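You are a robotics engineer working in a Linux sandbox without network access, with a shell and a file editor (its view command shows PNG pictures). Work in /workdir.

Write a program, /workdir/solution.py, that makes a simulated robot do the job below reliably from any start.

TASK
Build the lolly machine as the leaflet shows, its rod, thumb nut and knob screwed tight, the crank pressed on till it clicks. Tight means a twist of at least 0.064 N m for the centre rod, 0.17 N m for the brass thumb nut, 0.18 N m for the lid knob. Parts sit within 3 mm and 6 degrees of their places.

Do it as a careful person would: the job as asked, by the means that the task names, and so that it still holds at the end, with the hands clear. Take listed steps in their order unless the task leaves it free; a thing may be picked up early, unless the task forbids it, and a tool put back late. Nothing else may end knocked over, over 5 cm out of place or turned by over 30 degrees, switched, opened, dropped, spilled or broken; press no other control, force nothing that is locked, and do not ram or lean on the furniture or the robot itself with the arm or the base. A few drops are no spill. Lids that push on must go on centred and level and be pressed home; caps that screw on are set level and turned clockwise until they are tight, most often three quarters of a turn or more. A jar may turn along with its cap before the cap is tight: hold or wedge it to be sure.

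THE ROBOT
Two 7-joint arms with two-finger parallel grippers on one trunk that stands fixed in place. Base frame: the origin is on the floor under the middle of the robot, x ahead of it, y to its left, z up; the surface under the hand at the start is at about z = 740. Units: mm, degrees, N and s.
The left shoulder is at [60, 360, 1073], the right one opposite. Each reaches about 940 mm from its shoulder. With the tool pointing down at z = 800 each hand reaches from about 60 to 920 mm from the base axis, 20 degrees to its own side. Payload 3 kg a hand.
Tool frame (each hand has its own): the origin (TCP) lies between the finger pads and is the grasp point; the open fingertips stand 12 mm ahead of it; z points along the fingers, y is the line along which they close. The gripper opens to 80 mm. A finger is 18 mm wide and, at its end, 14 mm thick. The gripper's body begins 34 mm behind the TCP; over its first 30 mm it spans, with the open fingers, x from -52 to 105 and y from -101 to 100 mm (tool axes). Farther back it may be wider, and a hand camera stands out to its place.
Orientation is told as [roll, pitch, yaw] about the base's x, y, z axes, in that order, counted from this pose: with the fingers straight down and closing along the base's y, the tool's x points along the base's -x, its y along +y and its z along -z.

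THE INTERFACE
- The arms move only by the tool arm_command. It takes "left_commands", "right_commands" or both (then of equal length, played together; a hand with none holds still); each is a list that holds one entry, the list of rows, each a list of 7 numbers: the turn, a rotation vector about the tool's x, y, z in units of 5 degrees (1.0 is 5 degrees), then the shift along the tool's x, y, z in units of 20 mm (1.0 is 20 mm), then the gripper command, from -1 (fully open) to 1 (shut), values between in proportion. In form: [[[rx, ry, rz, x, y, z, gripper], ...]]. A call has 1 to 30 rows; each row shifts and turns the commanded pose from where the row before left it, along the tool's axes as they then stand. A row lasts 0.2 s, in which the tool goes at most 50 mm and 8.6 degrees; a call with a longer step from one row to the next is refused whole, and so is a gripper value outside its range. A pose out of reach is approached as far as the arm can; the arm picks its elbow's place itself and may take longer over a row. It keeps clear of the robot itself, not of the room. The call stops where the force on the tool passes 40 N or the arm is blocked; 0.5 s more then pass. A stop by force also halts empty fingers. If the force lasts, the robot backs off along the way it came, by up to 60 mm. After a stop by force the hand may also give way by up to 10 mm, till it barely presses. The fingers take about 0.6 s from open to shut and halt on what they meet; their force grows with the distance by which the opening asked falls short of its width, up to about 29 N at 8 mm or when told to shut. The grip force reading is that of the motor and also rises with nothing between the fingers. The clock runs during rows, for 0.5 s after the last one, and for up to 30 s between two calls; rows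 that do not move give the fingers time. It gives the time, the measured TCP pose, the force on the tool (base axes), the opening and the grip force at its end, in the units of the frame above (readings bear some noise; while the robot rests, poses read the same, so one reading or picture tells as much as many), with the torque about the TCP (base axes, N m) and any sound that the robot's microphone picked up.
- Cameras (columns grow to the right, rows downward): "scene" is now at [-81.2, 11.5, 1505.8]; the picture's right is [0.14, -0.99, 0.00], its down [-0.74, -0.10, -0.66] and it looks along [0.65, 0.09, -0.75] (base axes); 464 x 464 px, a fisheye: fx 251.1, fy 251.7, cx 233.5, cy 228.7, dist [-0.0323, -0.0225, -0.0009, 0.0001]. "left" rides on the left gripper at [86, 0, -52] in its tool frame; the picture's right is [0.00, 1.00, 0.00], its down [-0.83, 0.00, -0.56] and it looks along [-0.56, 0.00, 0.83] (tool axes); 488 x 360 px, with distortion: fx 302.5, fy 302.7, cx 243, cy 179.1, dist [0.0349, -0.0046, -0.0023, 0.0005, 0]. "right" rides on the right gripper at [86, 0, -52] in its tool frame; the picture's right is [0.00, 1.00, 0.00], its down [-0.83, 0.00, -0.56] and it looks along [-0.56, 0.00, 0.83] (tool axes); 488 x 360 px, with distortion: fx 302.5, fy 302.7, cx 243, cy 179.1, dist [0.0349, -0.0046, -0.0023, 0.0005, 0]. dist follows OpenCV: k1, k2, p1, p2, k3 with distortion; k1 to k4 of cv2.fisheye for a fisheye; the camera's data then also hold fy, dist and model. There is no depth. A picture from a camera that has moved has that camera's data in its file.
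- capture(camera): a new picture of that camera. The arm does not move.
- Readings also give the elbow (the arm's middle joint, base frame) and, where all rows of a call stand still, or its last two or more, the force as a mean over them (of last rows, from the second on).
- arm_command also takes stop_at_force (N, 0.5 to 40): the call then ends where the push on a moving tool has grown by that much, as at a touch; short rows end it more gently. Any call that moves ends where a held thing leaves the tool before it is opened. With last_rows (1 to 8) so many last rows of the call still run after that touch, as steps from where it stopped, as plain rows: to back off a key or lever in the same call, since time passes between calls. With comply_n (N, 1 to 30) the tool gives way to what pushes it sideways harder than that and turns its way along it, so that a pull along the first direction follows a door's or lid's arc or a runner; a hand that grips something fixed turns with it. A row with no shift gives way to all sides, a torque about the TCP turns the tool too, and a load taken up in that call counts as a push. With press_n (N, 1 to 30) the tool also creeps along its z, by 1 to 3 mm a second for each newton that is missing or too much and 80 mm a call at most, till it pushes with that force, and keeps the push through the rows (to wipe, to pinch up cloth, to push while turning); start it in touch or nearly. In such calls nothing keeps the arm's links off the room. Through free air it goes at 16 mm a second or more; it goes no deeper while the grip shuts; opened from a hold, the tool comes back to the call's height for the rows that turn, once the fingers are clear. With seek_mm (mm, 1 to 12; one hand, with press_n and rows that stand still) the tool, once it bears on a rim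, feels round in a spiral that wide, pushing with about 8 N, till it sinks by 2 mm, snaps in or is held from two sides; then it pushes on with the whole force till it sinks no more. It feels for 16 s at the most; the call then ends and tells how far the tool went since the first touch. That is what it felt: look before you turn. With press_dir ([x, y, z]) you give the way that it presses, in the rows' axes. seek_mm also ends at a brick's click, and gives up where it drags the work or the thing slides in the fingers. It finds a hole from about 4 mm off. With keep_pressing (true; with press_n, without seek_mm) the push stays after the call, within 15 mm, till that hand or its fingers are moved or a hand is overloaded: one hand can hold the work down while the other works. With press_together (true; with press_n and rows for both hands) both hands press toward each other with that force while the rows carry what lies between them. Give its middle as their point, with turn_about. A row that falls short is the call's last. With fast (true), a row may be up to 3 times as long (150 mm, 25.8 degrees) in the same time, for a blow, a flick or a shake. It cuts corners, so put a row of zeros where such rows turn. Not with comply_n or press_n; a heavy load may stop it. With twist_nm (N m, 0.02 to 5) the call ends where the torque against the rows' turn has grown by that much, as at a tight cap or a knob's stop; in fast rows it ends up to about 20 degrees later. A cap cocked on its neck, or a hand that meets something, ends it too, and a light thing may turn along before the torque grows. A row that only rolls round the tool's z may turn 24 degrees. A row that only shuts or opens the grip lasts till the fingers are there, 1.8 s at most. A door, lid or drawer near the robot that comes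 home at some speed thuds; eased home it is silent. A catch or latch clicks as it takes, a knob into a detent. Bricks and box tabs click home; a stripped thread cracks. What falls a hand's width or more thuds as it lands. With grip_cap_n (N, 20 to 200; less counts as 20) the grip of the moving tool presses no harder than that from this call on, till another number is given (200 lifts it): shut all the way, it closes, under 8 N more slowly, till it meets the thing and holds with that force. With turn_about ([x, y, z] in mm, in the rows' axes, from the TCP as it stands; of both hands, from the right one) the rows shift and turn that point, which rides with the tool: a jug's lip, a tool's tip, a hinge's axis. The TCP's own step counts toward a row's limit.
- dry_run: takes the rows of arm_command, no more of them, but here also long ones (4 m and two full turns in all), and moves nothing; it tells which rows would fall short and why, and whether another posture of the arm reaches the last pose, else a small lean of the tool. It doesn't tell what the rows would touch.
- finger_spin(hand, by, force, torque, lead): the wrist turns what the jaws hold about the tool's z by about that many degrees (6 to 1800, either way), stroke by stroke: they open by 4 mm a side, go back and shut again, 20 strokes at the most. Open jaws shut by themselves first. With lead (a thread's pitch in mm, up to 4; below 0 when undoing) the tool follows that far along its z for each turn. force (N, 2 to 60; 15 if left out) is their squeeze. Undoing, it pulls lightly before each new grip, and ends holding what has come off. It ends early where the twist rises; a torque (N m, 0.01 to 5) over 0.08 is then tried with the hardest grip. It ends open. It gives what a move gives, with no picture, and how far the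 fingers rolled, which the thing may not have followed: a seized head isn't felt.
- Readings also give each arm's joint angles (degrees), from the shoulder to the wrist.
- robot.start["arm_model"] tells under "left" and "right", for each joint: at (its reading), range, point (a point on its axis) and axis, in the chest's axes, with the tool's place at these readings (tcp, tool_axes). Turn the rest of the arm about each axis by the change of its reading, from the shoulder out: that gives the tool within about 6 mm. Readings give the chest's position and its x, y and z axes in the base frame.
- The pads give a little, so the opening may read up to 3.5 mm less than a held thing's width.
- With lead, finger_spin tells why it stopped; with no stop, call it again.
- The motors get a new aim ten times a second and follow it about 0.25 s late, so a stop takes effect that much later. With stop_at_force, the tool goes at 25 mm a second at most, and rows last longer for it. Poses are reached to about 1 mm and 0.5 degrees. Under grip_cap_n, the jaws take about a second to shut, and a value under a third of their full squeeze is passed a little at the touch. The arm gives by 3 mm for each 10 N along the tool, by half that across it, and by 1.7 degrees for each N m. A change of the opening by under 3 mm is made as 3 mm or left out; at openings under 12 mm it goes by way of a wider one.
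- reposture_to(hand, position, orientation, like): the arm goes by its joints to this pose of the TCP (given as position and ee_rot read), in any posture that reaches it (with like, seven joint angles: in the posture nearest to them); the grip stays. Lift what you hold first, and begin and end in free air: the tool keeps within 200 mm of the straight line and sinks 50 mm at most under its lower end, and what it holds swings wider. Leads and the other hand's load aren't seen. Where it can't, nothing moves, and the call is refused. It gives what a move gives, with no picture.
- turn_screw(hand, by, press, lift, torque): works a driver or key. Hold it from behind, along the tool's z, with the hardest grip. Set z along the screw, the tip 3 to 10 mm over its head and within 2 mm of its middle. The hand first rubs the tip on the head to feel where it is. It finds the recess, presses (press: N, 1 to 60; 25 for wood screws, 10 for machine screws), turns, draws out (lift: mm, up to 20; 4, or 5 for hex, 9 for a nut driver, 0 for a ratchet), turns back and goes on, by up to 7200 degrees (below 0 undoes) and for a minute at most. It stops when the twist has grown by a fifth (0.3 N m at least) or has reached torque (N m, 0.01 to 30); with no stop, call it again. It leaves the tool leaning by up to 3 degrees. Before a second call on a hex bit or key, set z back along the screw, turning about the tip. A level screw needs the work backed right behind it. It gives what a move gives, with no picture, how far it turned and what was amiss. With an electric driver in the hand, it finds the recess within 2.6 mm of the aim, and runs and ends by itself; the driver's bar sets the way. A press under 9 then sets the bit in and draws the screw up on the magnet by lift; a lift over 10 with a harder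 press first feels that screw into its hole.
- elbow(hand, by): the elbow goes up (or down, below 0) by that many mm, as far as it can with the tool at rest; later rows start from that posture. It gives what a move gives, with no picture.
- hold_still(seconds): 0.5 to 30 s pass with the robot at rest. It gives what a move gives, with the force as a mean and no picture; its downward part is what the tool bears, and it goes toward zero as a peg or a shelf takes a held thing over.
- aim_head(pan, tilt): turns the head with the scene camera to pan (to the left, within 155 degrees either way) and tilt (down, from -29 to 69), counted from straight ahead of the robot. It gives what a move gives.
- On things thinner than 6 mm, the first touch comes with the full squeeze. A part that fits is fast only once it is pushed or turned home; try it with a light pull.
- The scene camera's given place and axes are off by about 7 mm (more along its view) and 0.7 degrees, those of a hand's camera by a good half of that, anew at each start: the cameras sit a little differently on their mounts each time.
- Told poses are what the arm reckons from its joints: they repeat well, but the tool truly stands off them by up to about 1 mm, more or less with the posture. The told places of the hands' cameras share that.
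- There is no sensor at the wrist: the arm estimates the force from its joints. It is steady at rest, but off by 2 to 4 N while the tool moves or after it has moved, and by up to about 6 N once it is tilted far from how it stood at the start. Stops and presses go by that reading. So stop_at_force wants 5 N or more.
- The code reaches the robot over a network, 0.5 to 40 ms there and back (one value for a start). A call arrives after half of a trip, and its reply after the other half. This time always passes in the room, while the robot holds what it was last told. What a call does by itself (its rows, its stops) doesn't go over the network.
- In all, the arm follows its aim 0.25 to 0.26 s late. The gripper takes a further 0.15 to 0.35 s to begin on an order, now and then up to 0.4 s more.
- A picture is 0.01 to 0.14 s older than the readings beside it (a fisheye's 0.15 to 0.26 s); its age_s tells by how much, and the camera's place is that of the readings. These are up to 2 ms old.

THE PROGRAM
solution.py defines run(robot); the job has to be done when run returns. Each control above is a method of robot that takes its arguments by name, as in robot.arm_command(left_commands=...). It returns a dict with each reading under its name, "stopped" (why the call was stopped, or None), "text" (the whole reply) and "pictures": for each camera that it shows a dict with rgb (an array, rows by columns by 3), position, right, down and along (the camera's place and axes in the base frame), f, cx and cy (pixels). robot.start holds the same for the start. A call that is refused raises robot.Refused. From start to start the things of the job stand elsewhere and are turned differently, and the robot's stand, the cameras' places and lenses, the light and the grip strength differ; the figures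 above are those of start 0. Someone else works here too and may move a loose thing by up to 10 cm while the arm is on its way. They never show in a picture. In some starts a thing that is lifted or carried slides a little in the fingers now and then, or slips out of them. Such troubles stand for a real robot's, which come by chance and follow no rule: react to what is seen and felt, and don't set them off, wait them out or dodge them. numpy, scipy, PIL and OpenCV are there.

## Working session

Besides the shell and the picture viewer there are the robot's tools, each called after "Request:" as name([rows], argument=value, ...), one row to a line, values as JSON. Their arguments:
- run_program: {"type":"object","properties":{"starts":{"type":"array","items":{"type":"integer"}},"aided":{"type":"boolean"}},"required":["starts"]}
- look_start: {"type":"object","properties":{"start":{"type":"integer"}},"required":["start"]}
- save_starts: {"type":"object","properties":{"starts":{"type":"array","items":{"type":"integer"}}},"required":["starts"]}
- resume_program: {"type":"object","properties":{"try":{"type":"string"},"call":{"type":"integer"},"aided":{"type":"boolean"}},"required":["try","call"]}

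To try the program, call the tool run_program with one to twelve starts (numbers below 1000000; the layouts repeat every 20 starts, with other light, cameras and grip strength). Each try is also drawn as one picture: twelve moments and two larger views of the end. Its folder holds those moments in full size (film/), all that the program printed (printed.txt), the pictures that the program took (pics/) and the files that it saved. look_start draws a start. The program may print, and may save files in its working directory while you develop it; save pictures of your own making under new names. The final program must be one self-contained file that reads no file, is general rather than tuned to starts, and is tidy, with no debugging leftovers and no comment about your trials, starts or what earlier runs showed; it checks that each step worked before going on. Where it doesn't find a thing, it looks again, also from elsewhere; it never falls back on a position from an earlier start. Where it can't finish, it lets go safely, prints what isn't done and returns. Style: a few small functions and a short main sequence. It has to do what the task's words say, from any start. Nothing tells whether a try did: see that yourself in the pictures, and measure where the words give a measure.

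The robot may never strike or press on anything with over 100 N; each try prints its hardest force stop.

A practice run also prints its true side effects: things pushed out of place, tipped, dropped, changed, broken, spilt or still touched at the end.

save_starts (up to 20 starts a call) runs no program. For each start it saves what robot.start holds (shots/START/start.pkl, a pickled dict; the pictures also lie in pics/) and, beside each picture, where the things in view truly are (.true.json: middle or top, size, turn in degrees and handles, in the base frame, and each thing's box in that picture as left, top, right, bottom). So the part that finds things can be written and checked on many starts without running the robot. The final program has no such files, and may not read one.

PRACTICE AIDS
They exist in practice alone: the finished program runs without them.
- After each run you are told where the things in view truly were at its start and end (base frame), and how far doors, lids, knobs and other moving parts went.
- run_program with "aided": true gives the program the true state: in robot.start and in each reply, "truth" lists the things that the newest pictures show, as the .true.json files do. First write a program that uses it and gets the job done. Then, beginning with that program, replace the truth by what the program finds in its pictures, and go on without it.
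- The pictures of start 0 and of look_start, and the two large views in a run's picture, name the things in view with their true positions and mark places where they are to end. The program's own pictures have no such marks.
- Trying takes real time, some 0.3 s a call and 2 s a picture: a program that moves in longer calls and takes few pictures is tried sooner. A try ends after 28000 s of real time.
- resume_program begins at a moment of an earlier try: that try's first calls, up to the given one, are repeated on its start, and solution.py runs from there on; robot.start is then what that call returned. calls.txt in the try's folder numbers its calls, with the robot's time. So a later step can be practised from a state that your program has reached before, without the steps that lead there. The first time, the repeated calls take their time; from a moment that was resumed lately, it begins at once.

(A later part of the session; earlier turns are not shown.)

```bash
cd /workdir && ls && wc -l src/*.py dev/*.py && cat src/a_head.py src/b_shape.py src/c_parts.py
```

```text
__pycache__
ba0.py
build.sh
dev
dimfit.py
geo.py
layouts.py
lg
meas.py
mk.py
off.py
pics
runs
shots
show.py
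solution.py
src
start0
tmp
tools.py
   91 src/a_head.py
   97 src/b_shape.py
   91 src/c_parts.py
  120 src/d_view.py
   70 src/e_arm.py
   98 src/f_hand.py
   72 src/g_bench.py
  110 src/h_skills.py
   49 dev/base0.py
   11 dev/common.py
   18 dev/e1.py
   31 dev/e2.py
   27 dev/e3.py
   29 dev/e4.py
   36 dev/e5.py
   16 dev/e6.py
    7 dev/e7.py
   56 dev/h.py
 1029 total
"""Builds the lolly machine with two arms.

Poses are 4x4 matrices in the base frame, in mm. Parts are found by colour, then measured by fitting the
edges of their models to hand-camera pictures: on the table before each grip, in the fingers before each
insertion, and in the machine afterwards.
"""
import collections
import itertools

import cv2
import numpy as np
from scipy.spatial.transform import Rotation, Slerp

TABLE = 740.0
UP = np.array([0.0, 0.0, 1.0])
DOWN = np.diag([-1.0, 1.0, -1.0, 1.0])


# ---------------------------------------------------------------- poses

def unit(v):
    return v / np.maximum(np.linalg.norm(v, axis=-1, keepdims=True), 1e-9)


def shift(x=0.0, y=0.0, z=0.0):
    pose = np.eye(4)
    pose[:3, 3] = x, y, z
    return pose


def turn(x=0.0, y=0.0, z=0.0):
    """The turn by a rotation vector in degrees."""
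    pose = np.eye(4)
    pose[:3, :3] = cv2.Rodrigues(np.radians([x, y, z]))[0]
    return pose


def nudge(six):
    return shift(*six[:3]) @ turn(*six[3:])


def as_six(pose):
    return np.r_[pose[:3, 3], Rotation.from_matrix(pose[:3, :3]).as_rotvec(degrees=True)]


def inv(pose):
    return np.linalg.inv(pose)


def carry(pose, points):
    return np.asarray(points, float) @ pose[:3, :3].T + pose[:3, 3]


def yaw_of(pose):
    return np.degrees(np.arctan2(pose[1, 0], pose[0, 0]))


def wrap(angle):
    return (angle + 180) % 360 - 180


def on_table(x, y, yaw=0.0):
    return shift(x, y, TABLE) @ turn(z=yaw)


def tool(x=0.0, y=0.0, z=0.0, yaw=0.0, tilt=0.0):
    """A tool pose. At yaw 0 the camera is on the -x side; a positive tilt brings it up over the fingers."""
    return shift(x, y, z) @ turn(z=yaw) @ turn(y=tilt) @ DOWN


def between(poses, marks, wanted):
    """Interpolates poses that stand at rising marks."""
    poses = np.array(poses)
    result = np.tile(np.eye(4), (len(wanted), 1, 1))
    result[:, :3, :3] = Slerp(marks, Rotation.from_matrix(poses[:, :3, :3]))(np.minimum(wanted, marks[-1])).as_matrix()
    result[:, :3, 3] = np.transpose([np.interp(wanted, marks, column) for column in poses[:, :3, 3].T])
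    return result


def grid(*steps):
    """All nudges made of the given lists of three shifts and three turns."""
    six = np.array(list(itertools.product(*steps, *[[0.0]] * (6 - len(steps)))))
    poses = np.tile(np.eye(4), (len(six), 1, 1))
    poses[:, :3, 3], poses[:, :3, :3] = six[:, :3], Rotation.from_rotvec(six[:, 3:], degrees=True).as_matrix()
    return poses


def span(half, step):
    return np.arange(-half, half + step / 2, step)


# ---------------------------------------------------------------- solid models

def lathe(*profile, sides=36):
    """A solid of revolution, as rings of vertices; the (radius, height) profile runs counter-clockwise."""
    angles = (np.arange(sides) + 0.5) * 2 * np.pi / sides
    return np.array([np.c_[r * np.cos(angles), r * np.sin(angles), np.full(sides, z)] for r, z in profile])


def loft(*levels):
    """A solid through (outline, height) levels, from the bottom up; outlines run counter-clockwise."""
    rings = [np.c_[outline, np.full(len(outline), z)] for outline, z in levels]
    bottom, top = (np.broadcast_to(0.8 * ring[0] + 0.2 * ring.mean(0), ring.shape) for ring in (rings[0], rings[-1]))
    return np.array([bottom, *rings, top])


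def rectangle(x0, x1, y0, y1):
    return np.array([(x0, y0), (x1, y0), (x1, y1), (x0, y1)], float)


def box(x0, x1, y0, y1, z0, z1):
    return loft((rectangle(x0, x1, y0, y1), z0), (rectangle(x0, x1, y0, y1), z1))


def squircle(half, power=4.0, sides=40):
    angles = (np.arange(sides) + 0.5) * 2 * np.pi / sides
    rays = np.c_[np.cos(angles), np.sin(angles)]
    return half * rays / (np.abs(rays) ** power).sum(1, keepdims=True) ** (1 / power)


def mirrored(solid):
    return [solid, solid[:, ::-1] * (-1, 1, 1)]


class Shape:
    """A union of solids: its triangles, and points along its edges with the normals of both faces."""

    def __init__(self, *solids, spacing=2.0):
        edges, triangles = [], []
        for rings in solids:
            following = np.roll(rings, -1, 1)
            a, b, c, d = rings[:-1], following[:-1], following[1:], rings[1:]
            normal = unit(np.cross(c - a, d - b))
            first = 0 if np.allclose(rings[0], rings[-1]) else 1
            edges += [np.stack([a, b, normal, np.roll(normal, 1, 0)], -2)[first:].reshape(-1, 4, 3),
                      np.stack([a, d, normal, np.roll(normal, 1, 1)], -2).reshape(-1, 4, 3)]
            triangles += [np.stack(corners, -2).reshape(-1, 3, 3) for corners in ((a, b, c), (a, c, d))]
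        edges, triangles = np.concatenate(edges), np.concatenate(triangles)
        area = np.linalg.norm(np.cross(triangles[:, 1] - triangles[:, 0], triangles[:, 2] - triangles[:, 0]), axis=1)
        self.triangles = triangles[area > 1e-6]
        length = np.linalg.norm(edges[:, 1] - edges[:, 0], axis=1)
        flat = (edges[:, 2] * edges[:, 3]).sum(1)
        count = np.where((length > 1e-6) & (flat < 0.9999), np.maximum(np.round(length / spacing), 1), 0).astype(int)
        which = np.repeat(np.arange(len(edges)), count)
        along = (np.arange(len(which)) - np.repeat(np.cumsum(count) - count, count) + 0.5) / count[which]
        run = edges[which, 1] - edges[which, 0]
        self.points, self.tangents = edges[which, 0] + run * along[:, None], unit(run)
        self.normals, self.sharp = edges[which, 2:], flat[which] < 0.88
        self.lifted = self.points + 0.25 * unit(self.normals.sum(1))
        self.middle = (self.points.min(0) + self.points.max(0)) / 2
        self.radius = np.linalg.norm(self.points - self.middle, axis=1).max()

    def outline(self, pose):
        """Indices of the edge points that show as a crease or a contour from the origin."""
        facing = np.einsum('nij,nj->ni', self.normals, unit(inv(pose)[:3, 3] - self.points)) > 0.02
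        return np.flatnonzero((facing[:, 0] != facing[:, 1]) | (facing[:, 0] & self.sharp))


def hidden(points, blockers):
    """Which points lie behind one of the (shape, pose) blockers, seen from the origin."""
    result, directions = np.zeros(len(points), bool), unit(points)
    for shape, pose in blockers:
        near = ~result & (np.linalg.norm(np.cross(directions, carry(pose, shape.middle)), axis=1) < shape.radius + 1)
        if near.any():
            a, b, c = np.moveaxis(carry(pose, shape.triangles), 1, 0).astype(np.float32)
            normal = np.cross(b - a, c - a)
            depth = (normal * a).sum(1)
            a, b, c, normal, depth = (v[depth < 0] for v in (a, b, c, normal, depth))
            rays = points[near].astype(np.float32)
            covered = rays @ normal.T < depth
            for p, q in ((a, b), (b, c), (c, a)):
                covered &= rays @ np.cross(p, q).T <= 0
            result[near] = covered.any(1)
    return result


class Wire:
    """Straight edges that hide nothing and show from any side."""
    middle, radius = np.zeros(3), -1.0

    def __init__(self, *lines):
        self.points = self.lifted = np.concatenate([np.linspace(a, b, 12) for a, b in lines])
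        self.tangents = np.repeat(unit(np.diff(lines, axis=1))[:, 0], 12, 0)

    def outline(self, _pose):
        return np.arange(len(self.points))


# ---------------------------------------------------------------- the kit
# Each part has its own frame as it sits in the machine: z up from its underside, the front toward -y.

def ring(*profile):
    return lathe(*profile, profile[0])


def forward(solid, height=0.0):
    """Lays a solid of revolution so that its axis points to the front."""
    return carry(shift(z=height) @ turn(x=90), solid)


def body_solids():
    half = [(23, -111), (28, -109), (32.3, -105), (57.3, -50.5), (57.3, 47.5), (54.3, 54.5), (47.3, 57.5)]
    foot = np.array(half + [(-x, y) for x, y in half[::-1]])
    rail = np.array([(29.8, -59.2), (29.8, -50.5), (25.8, -50.5), (25.8, -56.3), (21, -56.3), (21, -59.2)])
    return [loft((foot, 0), (foot, 7.7)),
            loft((squircle(51), 7.7), (squircle(43.2), 24.5), (squircle(39.8), 93), (squircle(33), 105)),
            box(-29.8, 29.8, -50.5, -38, 7.7, 81.8), box(-29.8, 29.8, -59.2, -50.5, 7.7, 26.5),
            *mirrored(loft((rail, 26.5), (rail, 81.8))),
            carry(shift(y=-86.3), ring((17.3, 7.7), (19.8, 7.7), (19.8, 13.4), (17.3, 13.4))),
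            lathe((2.9, 105), (2.9, 116.4), (0, 116.4), sides=16)]


def globe_profile():
    angles = np.linspace(-1, 1, 13) * np.arccos(0.6)
    return [(30, 0), *zip(50 * np.cos(angles), 50 + 50 * np.sin(angles)), (30, 100), (27.1, 100), (27.1, 91)]


SHAPES = {
    'body': Shape(*body_solids()),
    'dish': Shape(lathe((0, 0), (16, 0), (16.5, 8.8), (21, 17.6), (19.8, 17.6), (15.3, 8.8), (14.7, 1.9), (0, 1.9))),
    'chute': Shape(box(-24.8, 24.8, -2, 2, 0, 28), box(-13.9, 13.9, -19.7, -2, 21.5, 23.5),
                   *mirrored(box(11, 13.9, -19.7, -2, 5.3, 21.5))),
    'coin': Shape(box(-24.9, 24.9, -2, 2, 0, 46), forward(lathe((13, 2), (13, 14.3), (3.6, 14.3), (3.6, 22), (0, 22)), 19)),
    'crank': Shape(box(-19.7, 19.7, -21.7, -10.2, -4.8, 4.8), forward(lathe((3.6, 10), (3.6, 0), (8, 0), (8, 10), (0, 10)))),
    'rod': Shape(lathe((0, 0), (6, 0), (6, 126), (3.7, 126), (3.7, 184), (0, 184), sides=20)),
    'bowl': Shape(ring((6.6, 0), (32.4, 0), (32.4, 32.5), (29, 32.5), (29, 4), (6.6, 4))),
    'rotor': Shape(ring((6.6, 0), (27.4, 0), (27.4, 10), (10.9, 10), (10.9, 20), (6.6, 20))),
    'guard': Shape(ring((6.6, 0), (27.4, 0), (27.4, 2.6), (10.9, 2.6), (10.9, 16.8), (6.6, 16.8))),
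    'seat': Shape(ring((25.3, 0), (28.5, 0), (28.5, 5.5), (34, 5.5), (34, 15.5), (30.7, 15.5), (30.7, 9.2), (25.3, 9.2))),
    'globe': Shape(lathe(*globe_profile())),
    'plate': Shape(ring((4.8, 0), (25.5, 0), (25.5, 6.2), (29.9, 6.2), (29.9, 8.9), (10.9, 8.9), (10.9, 16.9), (4.8, 16.9))),
    'nut': Shape(ring((4.2, 0), (11.7, 0), (11.7, 14.2), (4.2, 14.2))),
    'lid': Shape(ring((4.8, 0), (34, 0), (34, 11), (33.2, 16.5), (31, 21.3), (25, 26.2), (15, 30.1), (4.8, 32.2))),
    'knob': Shape(lathe((0, 0), (9.6, 0), (9.6, 6), (13.9, 6), (13.9, 18.9), (11.8, 21), (0, 21))),
}
FINGER = Shape(box(-9.3, 9.6, -0.2, 15.5, -6.8, 10.5),
               loft((rectangle(-11.5, 11.5, 10, 29), -22), (rectangle(-9.5, 9.5, 7, 17), -6)), spacing=20)


def pad_edges(width):
    """The straight edges of both finger pads, in the tool frame."""
    lines = np.array([((9, 1.5, 9.4), (9, 8, 9.4)), ((9, 9.35, 8.4), (9, 9.43, -4.6)),
                      ((7.5, 7.97, -6.13), (-6, 7.97, -6.13)), ((-7.56, 1.5, -6.13), (-7.56, 7, -6.13))]) + (0, width / 2, 0)
    return Wire(*lines, *lines * (1, -1, 1))


SEATS = {'dish': shift(0, -86.3, 7.7), 'chute': shift(0, -53.4, 26.5), 'coin': shift(0, -53.4, 54.5),
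         'crank': shift(0, -68, 73.5), 'rod': shift(z=105), 'bowl': shift(z=105), 'rotor': shift(z=109),
         'guard': shift(z=129), 'seat': shift(z=132), 'globe': shift(z=141.2), 'plate': shift(z=235),
         'nut': shift(z=252), 'lid': shift(z=244), 'knob': shift(z=276)}
KEYED = ('body', 'chute', 'coin', 'crank')

# How a part is held to fit it: the width between the pads, the opening beforehand, and tool poses in its frame.
Grip = collections.namedtuple('Grip', 'width opening poses')
PAD = shift(z=-3)
GRIPS = {
    'body': Grip(6, 20, [tool(z=119, yaw=yaw) for yaw in range(0, 360, 30)]),
    'dish': Grip(42, 54, [tool(z=19, yaw=90, tilt=-22)]),
    'chute': Grip(50, 62, [tool(z=27, yaw=90, tilt=tilt) for tilt in (0, 14)]),
    'coin': Grip(4, 16, [tool(z=46.5)]),
    'crank': Grip(40, 52, [tool(y=-16.5, z=10.5, yaw=90)]),
    'rod': Grip(7.5, 24, [tool(z=166)]),
    'bowl': Grip(3.5, 14, [tool(0, y, 28, tilt=45) @ shift(z=-5) for y in (-30.2, 30.2)]),
    'rotor': Grip(22, 34, [tool(z=23.5, tilt=45) @ PAD]),
    'guard': Grip(22, 34, [tool(z=17, tilt=45) @ PAD]),
    'seat': Grip(3.5, 14, [tool(0, y, 22.5, tilt=45) @ PAD for y in (-32.2, 32.2)]),
    'globe': Grip(60, 74, [tool(z=102, tilt=tilt) @ PAD for tilt in (-40, 40)]),
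    'plate': Grip(22, 34, [tool(z=22.5)]),
    'nut': Grip(23.5, 36, [tool(z=14.5)]),
    'lid': Grip(68, 80, [tool(z=15)]),
    'knob': Grip(28, 40, [tool(z=17)]),
}

# The room that the larger things take, as boxes (x, y, half width, half depth, top) in their frames.
BOXES = {'body': [(0, -27, 58, 85, 14), (0, -8, 46, 53, 117)],
         'holder': [(0, 0, 120, 30, 35)],
         'leaflet': [(0, -72, 212, 26, 95), (0, -22, 212, 26, 180), (0, 50, 212, 50, 268)]}
```

```bash
cd /workdir && cat src/d_view.py src/e_arm.py
```

```text
# ---------------------------------------------------------------- pictures and edge fitting

class View:
    """A hand-camera picture with the camera's pose and the triangles that may hide things in it."""

    def __init__(self, picture, camera, blockers=()):
        self.rgb = picture['rgb']
        self.image = cv2.GaussianBlur(self.rgb.astype(np.float32), (0, 0), 0.6)
        self.focal = np.array([picture['f'], picture['fy']])
        self.centre = np.array([picture['cx'], picture['cy']])
        self.dist = np.array(picture['dist'], float)
        self.camera, self.blockers = camera, list(blockers)
        self.size = np.array(self.rgb.shape[1::-1])

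    def lens(self, local):
        """Pixels of points that are given in the camera's frame."""
        x, y = np.moveaxis(np.clip(local[..., :2] / np.maximum(local[..., 2:], 1e-3), -1.5, 1.5), -1, 0)
        k1, k2, p1, p2, k3 = self.dist
        rr = x * x + y * y
        scale = 1 + rr * (k1 + rr * (k2 + rr * k3))
        return np.stack([x * scale + 2 * p1 * x * y + p2 * (rr + 2 * x * x),
                         y * scale + p1 * (rr + 2 * y * y) + 2 * p2 * x * y], -1) * self.focal + self.centre

    def project(self, points):
        return self.lens(carry(inv(self.camera), points))

    def inside(self, pixels, margin=3):
        return ((pixels > margin) & (pixels < self.size - 1 - margin)).all(-1)

    def sample(self, image, pixels):
        return cv2.remap(image, pixels.astype(np.float32), None, cv2.INTER_LINEAR, borderMode=cv2.BORDER_REPLICATE)

    def edge_points(self, shape, pose, blockers=()):
        """The visible edge points of a shape, with their pixels and normals; all poses are in the camera's frame."""
        seen = shape.outline(pose)
        seen = seen[self.inside(self.lens(carry(pose, shape.points[seen])))]
        seen = seen[~hidden(carry(pose, shape.lifted[seen]), [(shape, pose), *blockers])]
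        pixels = self.lens(carry(pose, shape.points[seen]))
        run = self.lens(carry(pose, shape.points[seen] + 0.1 * shape.tangents[seen])) - pixels
        return shape.points[seen], pixels, unit(run[:, ::-1] * (1, -1))

    def best_of(self, shape, pose, trials, blur=2.0):
        """The trial pose whose edges match best, of many that look much like `pose`; all in the base frame."""
        to_camera = inv(self.camera)
        points, _, normals = self.edge_points(shape, to_camera @ pose, [(s, to_camera @ p) for s, p in self.blockers])
        if len(points) < 10:
            return pose
        points, normals = (v[::len(points) // 150 + 1] for v in (points, normals))
        local = to_camera @ trials
        pixels = self.lens(np.einsum('nij,kj->nki', local[:, :3, :3], points) + local[:, None, :3, 3])
        step = np.linalg.norm(self.sample(self.image, pixels + blur * normals)
                              - self.sample(self.image, pixels - blur * normals), axis=2)
        return trials[(step / (step + 30) * self.inside(pixels, 0)).mean(1).argmax()]

    def contrast(self, pixels, normals, reach):
        """The strength of the picture's edges at half-pixel steps along each normal."""
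        steps = np.arange(-2 * reach - 2, 2 * reach + 3) / 2
        line = pixels[:, None] + steps[:, None] * normals[:, None]
        aside = (normals[:, ::-1] * (1, -1))[:, None]
        profile = sum(self.sample(self.image, line + k * aside) for k in (-1.2, 0, 1.2)) / 3
        return np.linalg.norm(profile[:, 2:] - profile[:, :-2], axis=2), steps[1:-1]

    def nearest_edges(self, pixels, normals, reach):
        """For each point the offset along its normal to the likeliest edge, and a weight from 0 to 1."""
        if not len(pixels):
            return np.zeros(0), np.zeros(0)
        strength, steps = self.contrast(pixels, normals, reach)
        before, here, after = strength[:, :-2], strength[:, 1:-1], strength[:, 2:]
        weight = np.where((here >= before) & (here > after), here ** 2 / (here ** 2 + 7.0 ** 2), 0)
        best = (weight * here ** 0.3 * np.exp(-(steps[1:-1] / reach) ** 2)).argmax(1)
        before, here, after, weight = (v[np.arange(len(best)), best] for v in (before, here, after, weight))
        fraction = np.clip((before - after) / np.minimum(2 * (before - 2 * here + after), -1e-6), -0.5, 0.5)
        return steps[1:-1][best] + fraction / 2, weight


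def adjust(scene, spread, reaches=(5, 3, 2, 2)):
    """Least-squares fit of model edges to pictures.

    scene(parameters) lists (view, shape, pose in the camera's frame); spread is each parameter's prior spread
    about 0. Returns the parameters and, for each entry, the share of its edge points that lie on an edge.
    """
    spread = np.asarray(spread, float)
    values = np.zeros(len(spread))
    for reach in reaches:
        entries = scene(values)
        poses = np.array([[pose for _, _, pose in scene(values + 0.01 * e)] for e in np.eye(len(values))])
        parts = []
        for k, (view, shape, pose) in enumerate(entries):
            blockers = [(s, inv(view.camera) @ p) for s, p in view.blockers]
            blockers += [(s, p) for v, s, p in entries if v is view and p is not pose]
            points, pixels, normals = view.edge_points(shape, pose, blockers)
            local = carry(pose, points)
            gain = np.stack([((view.lens(local + 0.01 * e) - pixels) * normals).sum(1) for e in np.eye(3)], 1)
            lever = gain[:, :, None] * np.c_[points, np.ones(len(points))][:, None]
            slopes = lever.reshape(-1, 12) @ (poses[:, k] - pose)[:, :3].reshape(-1, 12).T * 1e4
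            parts.append((*view.nearest_edges(pixels, normals, reach), slopes))
        offset, weight, slopes = map(np.concatenate, zip(*parts))
        step = np.zeros(len(values))
        for width in np.geomspace(reach / 2, reach / 4, 6):
            weighted = slopes.T * weight / (1 + ((slopes @ step - offset) / width) ** 2) ** 2
            step = np.linalg.solve(weighted @ slopes + np.diag(spread ** -2), weighted @ offset - values / spread ** 2)
        values = values + step
    return values, [(w * (abs(s @ step - o) < 0.8)).sum() / max(len(o), 15) for o, w, s in parts]


def fit(views, shape, pose, spread, reaches=(5, 3, 2, 2), about=None):
    """Refines a shape's pose; spread holds the freedom of three shifts and three turns in the frame `about`."""
    about = pose if about is None else about
    free = np.flatnonzero(spread)

    def moved(values):
        six = np.zeros(6)
        six[free] = values
        return about @ nudge(six) @ inv(about) @ pose

    values, shares = adjust(lambda v: [(view, shape, inv(view.camera) @ moved(v)) for view in views],
                            np.asarray(spread)[free], reaches)
    return moved(values), float(np.mean(shares))


# ---------------------------------------------------------------- arm geometry

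def hand_spheres(opening):
    """The gripper's bulk as (x, y, z, radius) in the tool frame."""
    y = opening / 2
    half = [(0, y + 7, 3, 10), (0, y + 15, -12, 11), (0, y + 19, -28, 12), (0, 16, -58, 23), (0, 48, -58, 23),
            (0, 80, -58, 23), (0, 25, -85, 32), (0, 72, -82, 31), (0, 62, -135, 34)]
    middle = [(-36, 0, -66, 25), (95, 0, -68, 21), (62, 0, -84, 18), (0, 0, -140, 48), (0, 0, -205, 55)]
    return np.array(half + [(a, -b, c, r) for a, b, c, r in half] + middle, float)


class Arm:
    """The kinematics of one arm; its methods take many postures or poses at once."""

    def __init__(self, side, start):
        model, chest = start['arm_model'][side], np.array(start['chest position'])
        self.at, self.range = np.array(model['at']), np.array(model['range'])
        self.pivots, self.axes = np.array(model['point']) + chest, unit(np.array(model['axis']))
        self.tool = shift(*(model['tcp'] + chest))
        self.tool[:3, :3] = np.transpose(model['tool_axes'])
        self.outward = np.sign(self.pivots[0, 1])

    def links(self, joints):
        """How each link has moved from the model's posture."""
        steps = np.tile(np.eye(4), (len(joints), 7, 1, 1))
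        turns = ((joints - self.at)[..., None] * self.axes).reshape(-1, 3)
        steps[..., :3, :3] = Rotation.from_rotvec(turns, degrees=True).as_matrix().reshape(-1, 7, 3, 3)
        steps[..., :3, 3] = self.pivots - np.einsum('nkij,kj->nki', steps[..., :3, :3], self.pivots)
        return np.stack(list(itertools.accumulate(np.moveaxis(steps, 1, 0), np.matmul)), 1)

    def postures(self, poses, near=None):
        """Joint angles for tool poses, elbow up or near a posture, and the degrees left to the joints' limits."""
        poses = np.array(poses)
        joints = np.zeros((len(poses), 7)) + ([0, 20, 0, 115, 0, 45, 0] if near is None else near)
        if near is None:
            wrist = poses[:, :3, 3] - 205 * poses[:, :3, 2] - self.pivots[0]
            bearing = np.degrees(np.arctan2(wrist[:, 1], wrist[:, 0]))
            yaw = np.degrees(np.arctan2(-poses[:, 0, 1], poses[:, 1, 1]))
            joints[:, 0], joints[:, 6] = -self.outward * bearing, self.outward * (yaw - bearing)
        for _ in range(14):
            links = self.links(joints)
            tool = links[:, -1] @ self.tool
            miss = np.c_[(poses - tool)[:, :3, 3] / 300,
                         Rotation.from_matrix(poses[:, :3, :3] @ tool[:, :3, :3].transpose(0, 2, 1)).as_rotvec()]
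            axes = np.einsum('nkij,kj->nki', links[..., :3, :3], self.axes)
            pivots = np.einsum('nkij,kj->nki', links[..., :3, :3], self.pivots) + links[..., :3, 3]
            slopes = np.concatenate([np.cross(axes, tool[:, None, :3, 3] - pivots) / 300, axes], -1)
            eased = slopes * np.array([1, 1, 0.15, 1, 1, 1, 1])[:, None]
            step = eased @ np.linalg.solve(slopes.transpose(0, 2, 1) @ eased + 0.002 * np.eye(6), miss[..., None])
            joints += np.degrees(step[..., 0]) / np.maximum(2 * abs(step).max(1), 1)
        if near is None:
            joints = self.range.mean(1) + wrap(joints - self.range.mean(1))
        slack = np.minimum(joints - self.range[:, 0], self.range[:, 1] - joints).min(1)
        return joints, np.where(abs(miss).max(1) < 0.005, np.minimum(slack, joints[:, 3] - 35), -99)

    def spheres(self, joints, opening, load=()):
        """The bulk of forearm, hand and load as (x, y, z, radius) in the base frame."""
        elbow, wrist, inward = self.pivots[3], self.pivots[5], -self.outward * self.axes[5]
        forearm = np.array([(*(wrist + along * (elbow - wrist) + aside * inward), radius) for along, aside, radius in
                            [(0, 0, 62), (0, 70, 58), (0.3, 55, 62), (0.6, 0, 100), (1, 0, 120)]])
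        links = self.links(joints)
        groups = [(links[:, -1] @ self.tool, np.array([*hand_spheres(opening), *load])), (links[:, 4], forearm)]
        return np.concatenate([moved_spheres(poses, local) for poses, local in groups], 1)


def moved_spheres(poses, spheres):
    centres = np.einsum('nij,kj->nki', poses[:, :3, :3], spheres[:, :3]) + poses[:, None, :3, 3]
    return np.concatenate([centres, np.broadcast_to(spheres[:, 3:], (*centres.shape[:2], 1))], -1)
```

```bash
cd /workdir && cat src/f_hand.py src/g_bench.py
```

```text
# ---------------------------------------------------------------- moving a hand

class Trouble(Exception):
    """A step did not go as it should."""


class Hand(Arm):
    """One arm with its gripper and camera, and its latest readings."""

    def __init__(self, robot, side):
        super().__init__(side, robot.start)
        self.robot, self.side = robot, side
        self.read(robot.start)
        self.opening, self.load, self.held = 80, None, None
        picture = robot.start['pictures'][side]
        camera = shift(*picture['position'])
        camera[:3, :3] = Rotation.from_matrix(np.transpose([picture[k] for k in ('right', 'down', 'along')])).as_matrix()
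        self.mount = inv(self.pose) @ camera

    def read(self, reply):
        position, angles, self.joints, self.force, self.torque, self.width = (
            np.array(reply[f'{self.side}_{key}'], float)
            for key in ('position', 'ee_rot', 'joint angles', 'contact_force', 'wrist_torque', 'width'))
        self.pose = shift(*position) @ turn(z=angles[2]) @ turn(y=angles[1]) @ turn(x=angles[0]) @ DOWN
        self.text, self.stopped = reply['text'], reply['stopped']

    def call(self, control, **arguments):
        self.read(getattr(self.robot, control)(**arguments))

    def play(self, steps, **options):
        """Plays steps (three shifts and three turns each, in the tool's axes) until the robot stops them."""
        rows = [[*map(float, (*step[3:] / 5, *step[:3] / 20, 1 - self.opening / 40))] for step in steps]
        for first in range(0, len(rows), 30):
            self.call('arm_command', **{f'{self.side}_commands': [rows[first:first + 30]]}, **options)
            if self.stopped:
                break
        return self.stopped

    def move(self, *poses, speed=240.0, **options):
        """Goes through the poses, easing in and out, at up to `speed` mm a second. Tells why it stopped, if it did."""
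        path = [self.pose, *poses]
        legs = np.linalg.norm([as_six(inv(a) @ b).reshape(2, 3) for a, b in itertools.pairwise(path)], axis=2)
        marks = np.r_[0, np.cumsum((legs / (speed / 5, min(speed / 12, 8.3))).max(1) + 1e-4)]
        count = np.arange(1, int(marks[-1] + min(marks[-1], speed / 100) + 1) + 1)
        pace = np.minimum(np.minimum(count, count[::-1]), 1 + speed / 100)
        stations = between(path, marks, np.r_[0, np.cumsum(pace)] * marks[-1] / pace.sum())
        return self.play([as_six(inv(a) @ b) for a, b in itertools.pairwise(stations)], **options)

    def stay(self, rows=2, **options):
        return self.play(np.zeros((rows, 6)), **options)

    def reach(self, *poses, speed=240.0):
        """Goes through free air."""
        if self.move(*poses, speed=speed) or np.linalg.norm(as_six(inv(self.pose) @ poses[-1])) > 8:
            raise Trouble(f'the {self.side} hand was held up: {self.stopped or "out of reach"}')

    def settle(self, pose, speed=100.0):
        """Goes through free air and takes out what is left of the error."""
        for _ in range(4):
            self.reach(pose, speed=speed)
            if np.linalg.norm(as_six(inv(self.pose) @ pose)) < 0.4:
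                break

    def grip(self, opening):
        self.opening = opening
        self.stay(1)

    def load_spheres(self):
        if not self.load:
            return []
        shape = SHAPES[self.load]
        if self.load == 'rod':
            return [(*carry(self.held, (0, 0, z)), 12) for z in range(8, 170, 20)]
        return [(*carry(self.held, shape.middle), shape.radius)]

    def bulk(self):
        return self.spheres(self.joints[None], self.width, self.load_spheres())[0]

    def fingers(self):
        return [turn(z=angle) @ shift(y=self.width / 2) for angle in (0, 180)]

    def look(self):
        picture = self.robot.capture(camera=self.side)['pictures'][self.side]
        return View(picture, self.pose @ self.mount, [(FINGER, self.pose @ finger) for finger in self.fingers()])

    def route(self, goal, height):
        """Poses and postures on the way up to a height, across, and down to the goal; None if out of reach."""
        rise, fall = (np.linspace(pose, shift(z=max(height - pose[2, 3], 0)) @ pose, 5) for pose in (self.pose, goal))
        rising, rise_slack = self.postures(rise, self.joints)
        falling, fall_slack = self.postures(fall, self.postures([goal])[0][0])
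        crossing = np.linspace(rising[-1], falling[-1], 26)[1:-1]
        cross = self.links(crossing)[:, -1] @ self.tool
        cross[:, 2, 3] = np.linspace(rise[-1, 2, 3], fall[-1, 2, 3], 26)[1:-1]
        if min(*rise_slack[1:], *fall_slack) < -5:
            return None
        return np.concatenate([rise[1:], cross, fall[::-1]]), np.concatenate([rising[1:], crossing, falling[::-1]])


# ---------------------------------------------------------------- the bench

def prisms(name, pose):
    """The room that a thing takes, as upright prisms: (pose of the top, half sizes, rounding)."""
    if name in BOXES:
        return [(pose @ shift(x, y, top), (a, b), 0) for x, y, a, b, top in BOXES[name]]
    points, middle = carry(pose, SHAPES[name].points), carry(pose, SHAPES[name].middle)[:2]
    return [(shift(*middle, points[:, 2].max()), (0, 0), np.linalg.norm(points[:, :2] - middle, axis=1).max())]


def gap_to(spheres, obstacles):
    """The least gap of each set of spheres to the prisms."""
    gap = np.full(len(spheres), 999.0)
    for pose, half, rounding in obstacles:
        local = carry(inv(pose), spheres[..., :3])
        aside = np.maximum(np.linalg.norm(np.maximum(abs(local[..., :2]) - half, 0), axis=-1) - rounding, 0)
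        gap = np.minimum(gap, (np.hypot(aside, np.maximum(local[..., 2], 0)) - spheres[..., 3]).min(1))
    return gap


def gap_between(spheres, others):
    """The least gap of each set of spheres to one other set."""
    distance = np.linalg.norm(spheres[:, :, None, :3] - others[:, :3], axis=-1)
    return (distance - spheres[:, :, None, 3] - others[:, 3]).min((1, 2))


class Bench:
    """What is known of the things on the table, and the two hands that work among them."""

    def __init__(self, robot):
        self.hands = [Hand(robot, side) for side in ('left', 'right')]
        self.places, self.built = {}, []

    def other(self, hand):
        return self.hands[hand is self.hands[0]]

    def machine(self):
        body = self.places['body']
        return {'body': body, **{name: body @ SEATS[name] for name in self.built}}

    def obstacles(self, ignore=()):
        things = {**self.places, **(self.machine() if self.built else {})}
        bases = [(shift(*hand.pivots[0]), (0, 0), 110) for hand in self.hands]
        return bases + [prism for name, pose in things.items() if name not in ignore for prism in prisms(name, pose)]

    def rate(self, hand, poses, opening, ignore=()):
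        """How much room, in mm or degrees, the arm has at each tool pose and on its way down to it."""
        poses = np.array(poses)
        joints, slack = hand.postures(poses)
        slack = np.minimum(slack, hand.postures(shift(z=130) @ poses, joints)[1])
        room = np.minimum(slack, gap_to(hand.spheres(joints, opening), self.obstacles(ignore)))
        return np.minimum(room, 12 + abs(joints[:, 5]))

    def travel(self, hand, goal):
        """Takes a hand to a pose, across at the lowest height that clears everything."""
        other = self.other(hand)
        for height in np.arange(max(min(hand.pose[2, 3], goal[2, 3]), TABLE + 140), TABLE + 520, 30):
            route = hand.route(goal, height)
            if route:
                spheres = hand.spheres(route[1][3:-4], hand.width, hand.load_spheres())
                gap = np.minimum(gap_to(spheres, self.obstacles()), gap_between(spheres, other.bulk()))
                if gap.min() > min(25, gap[0] - 1, gap[-1] - 1) and gap.min() > 10:
                    hand.reach(*route[0][:-4])
                    return hand.reach(goal, speed=140)
        raise Trouble(f'the {hand.side} hand finds no clear way')

    def park(self, hand):
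        rest = tool(330, 600 * hand.outward, TABLE + 300, 20 * hand.outward)
        if np.linalg.norm(hand.pose - rest) > 20:
            self.travel(hand, rest)
```

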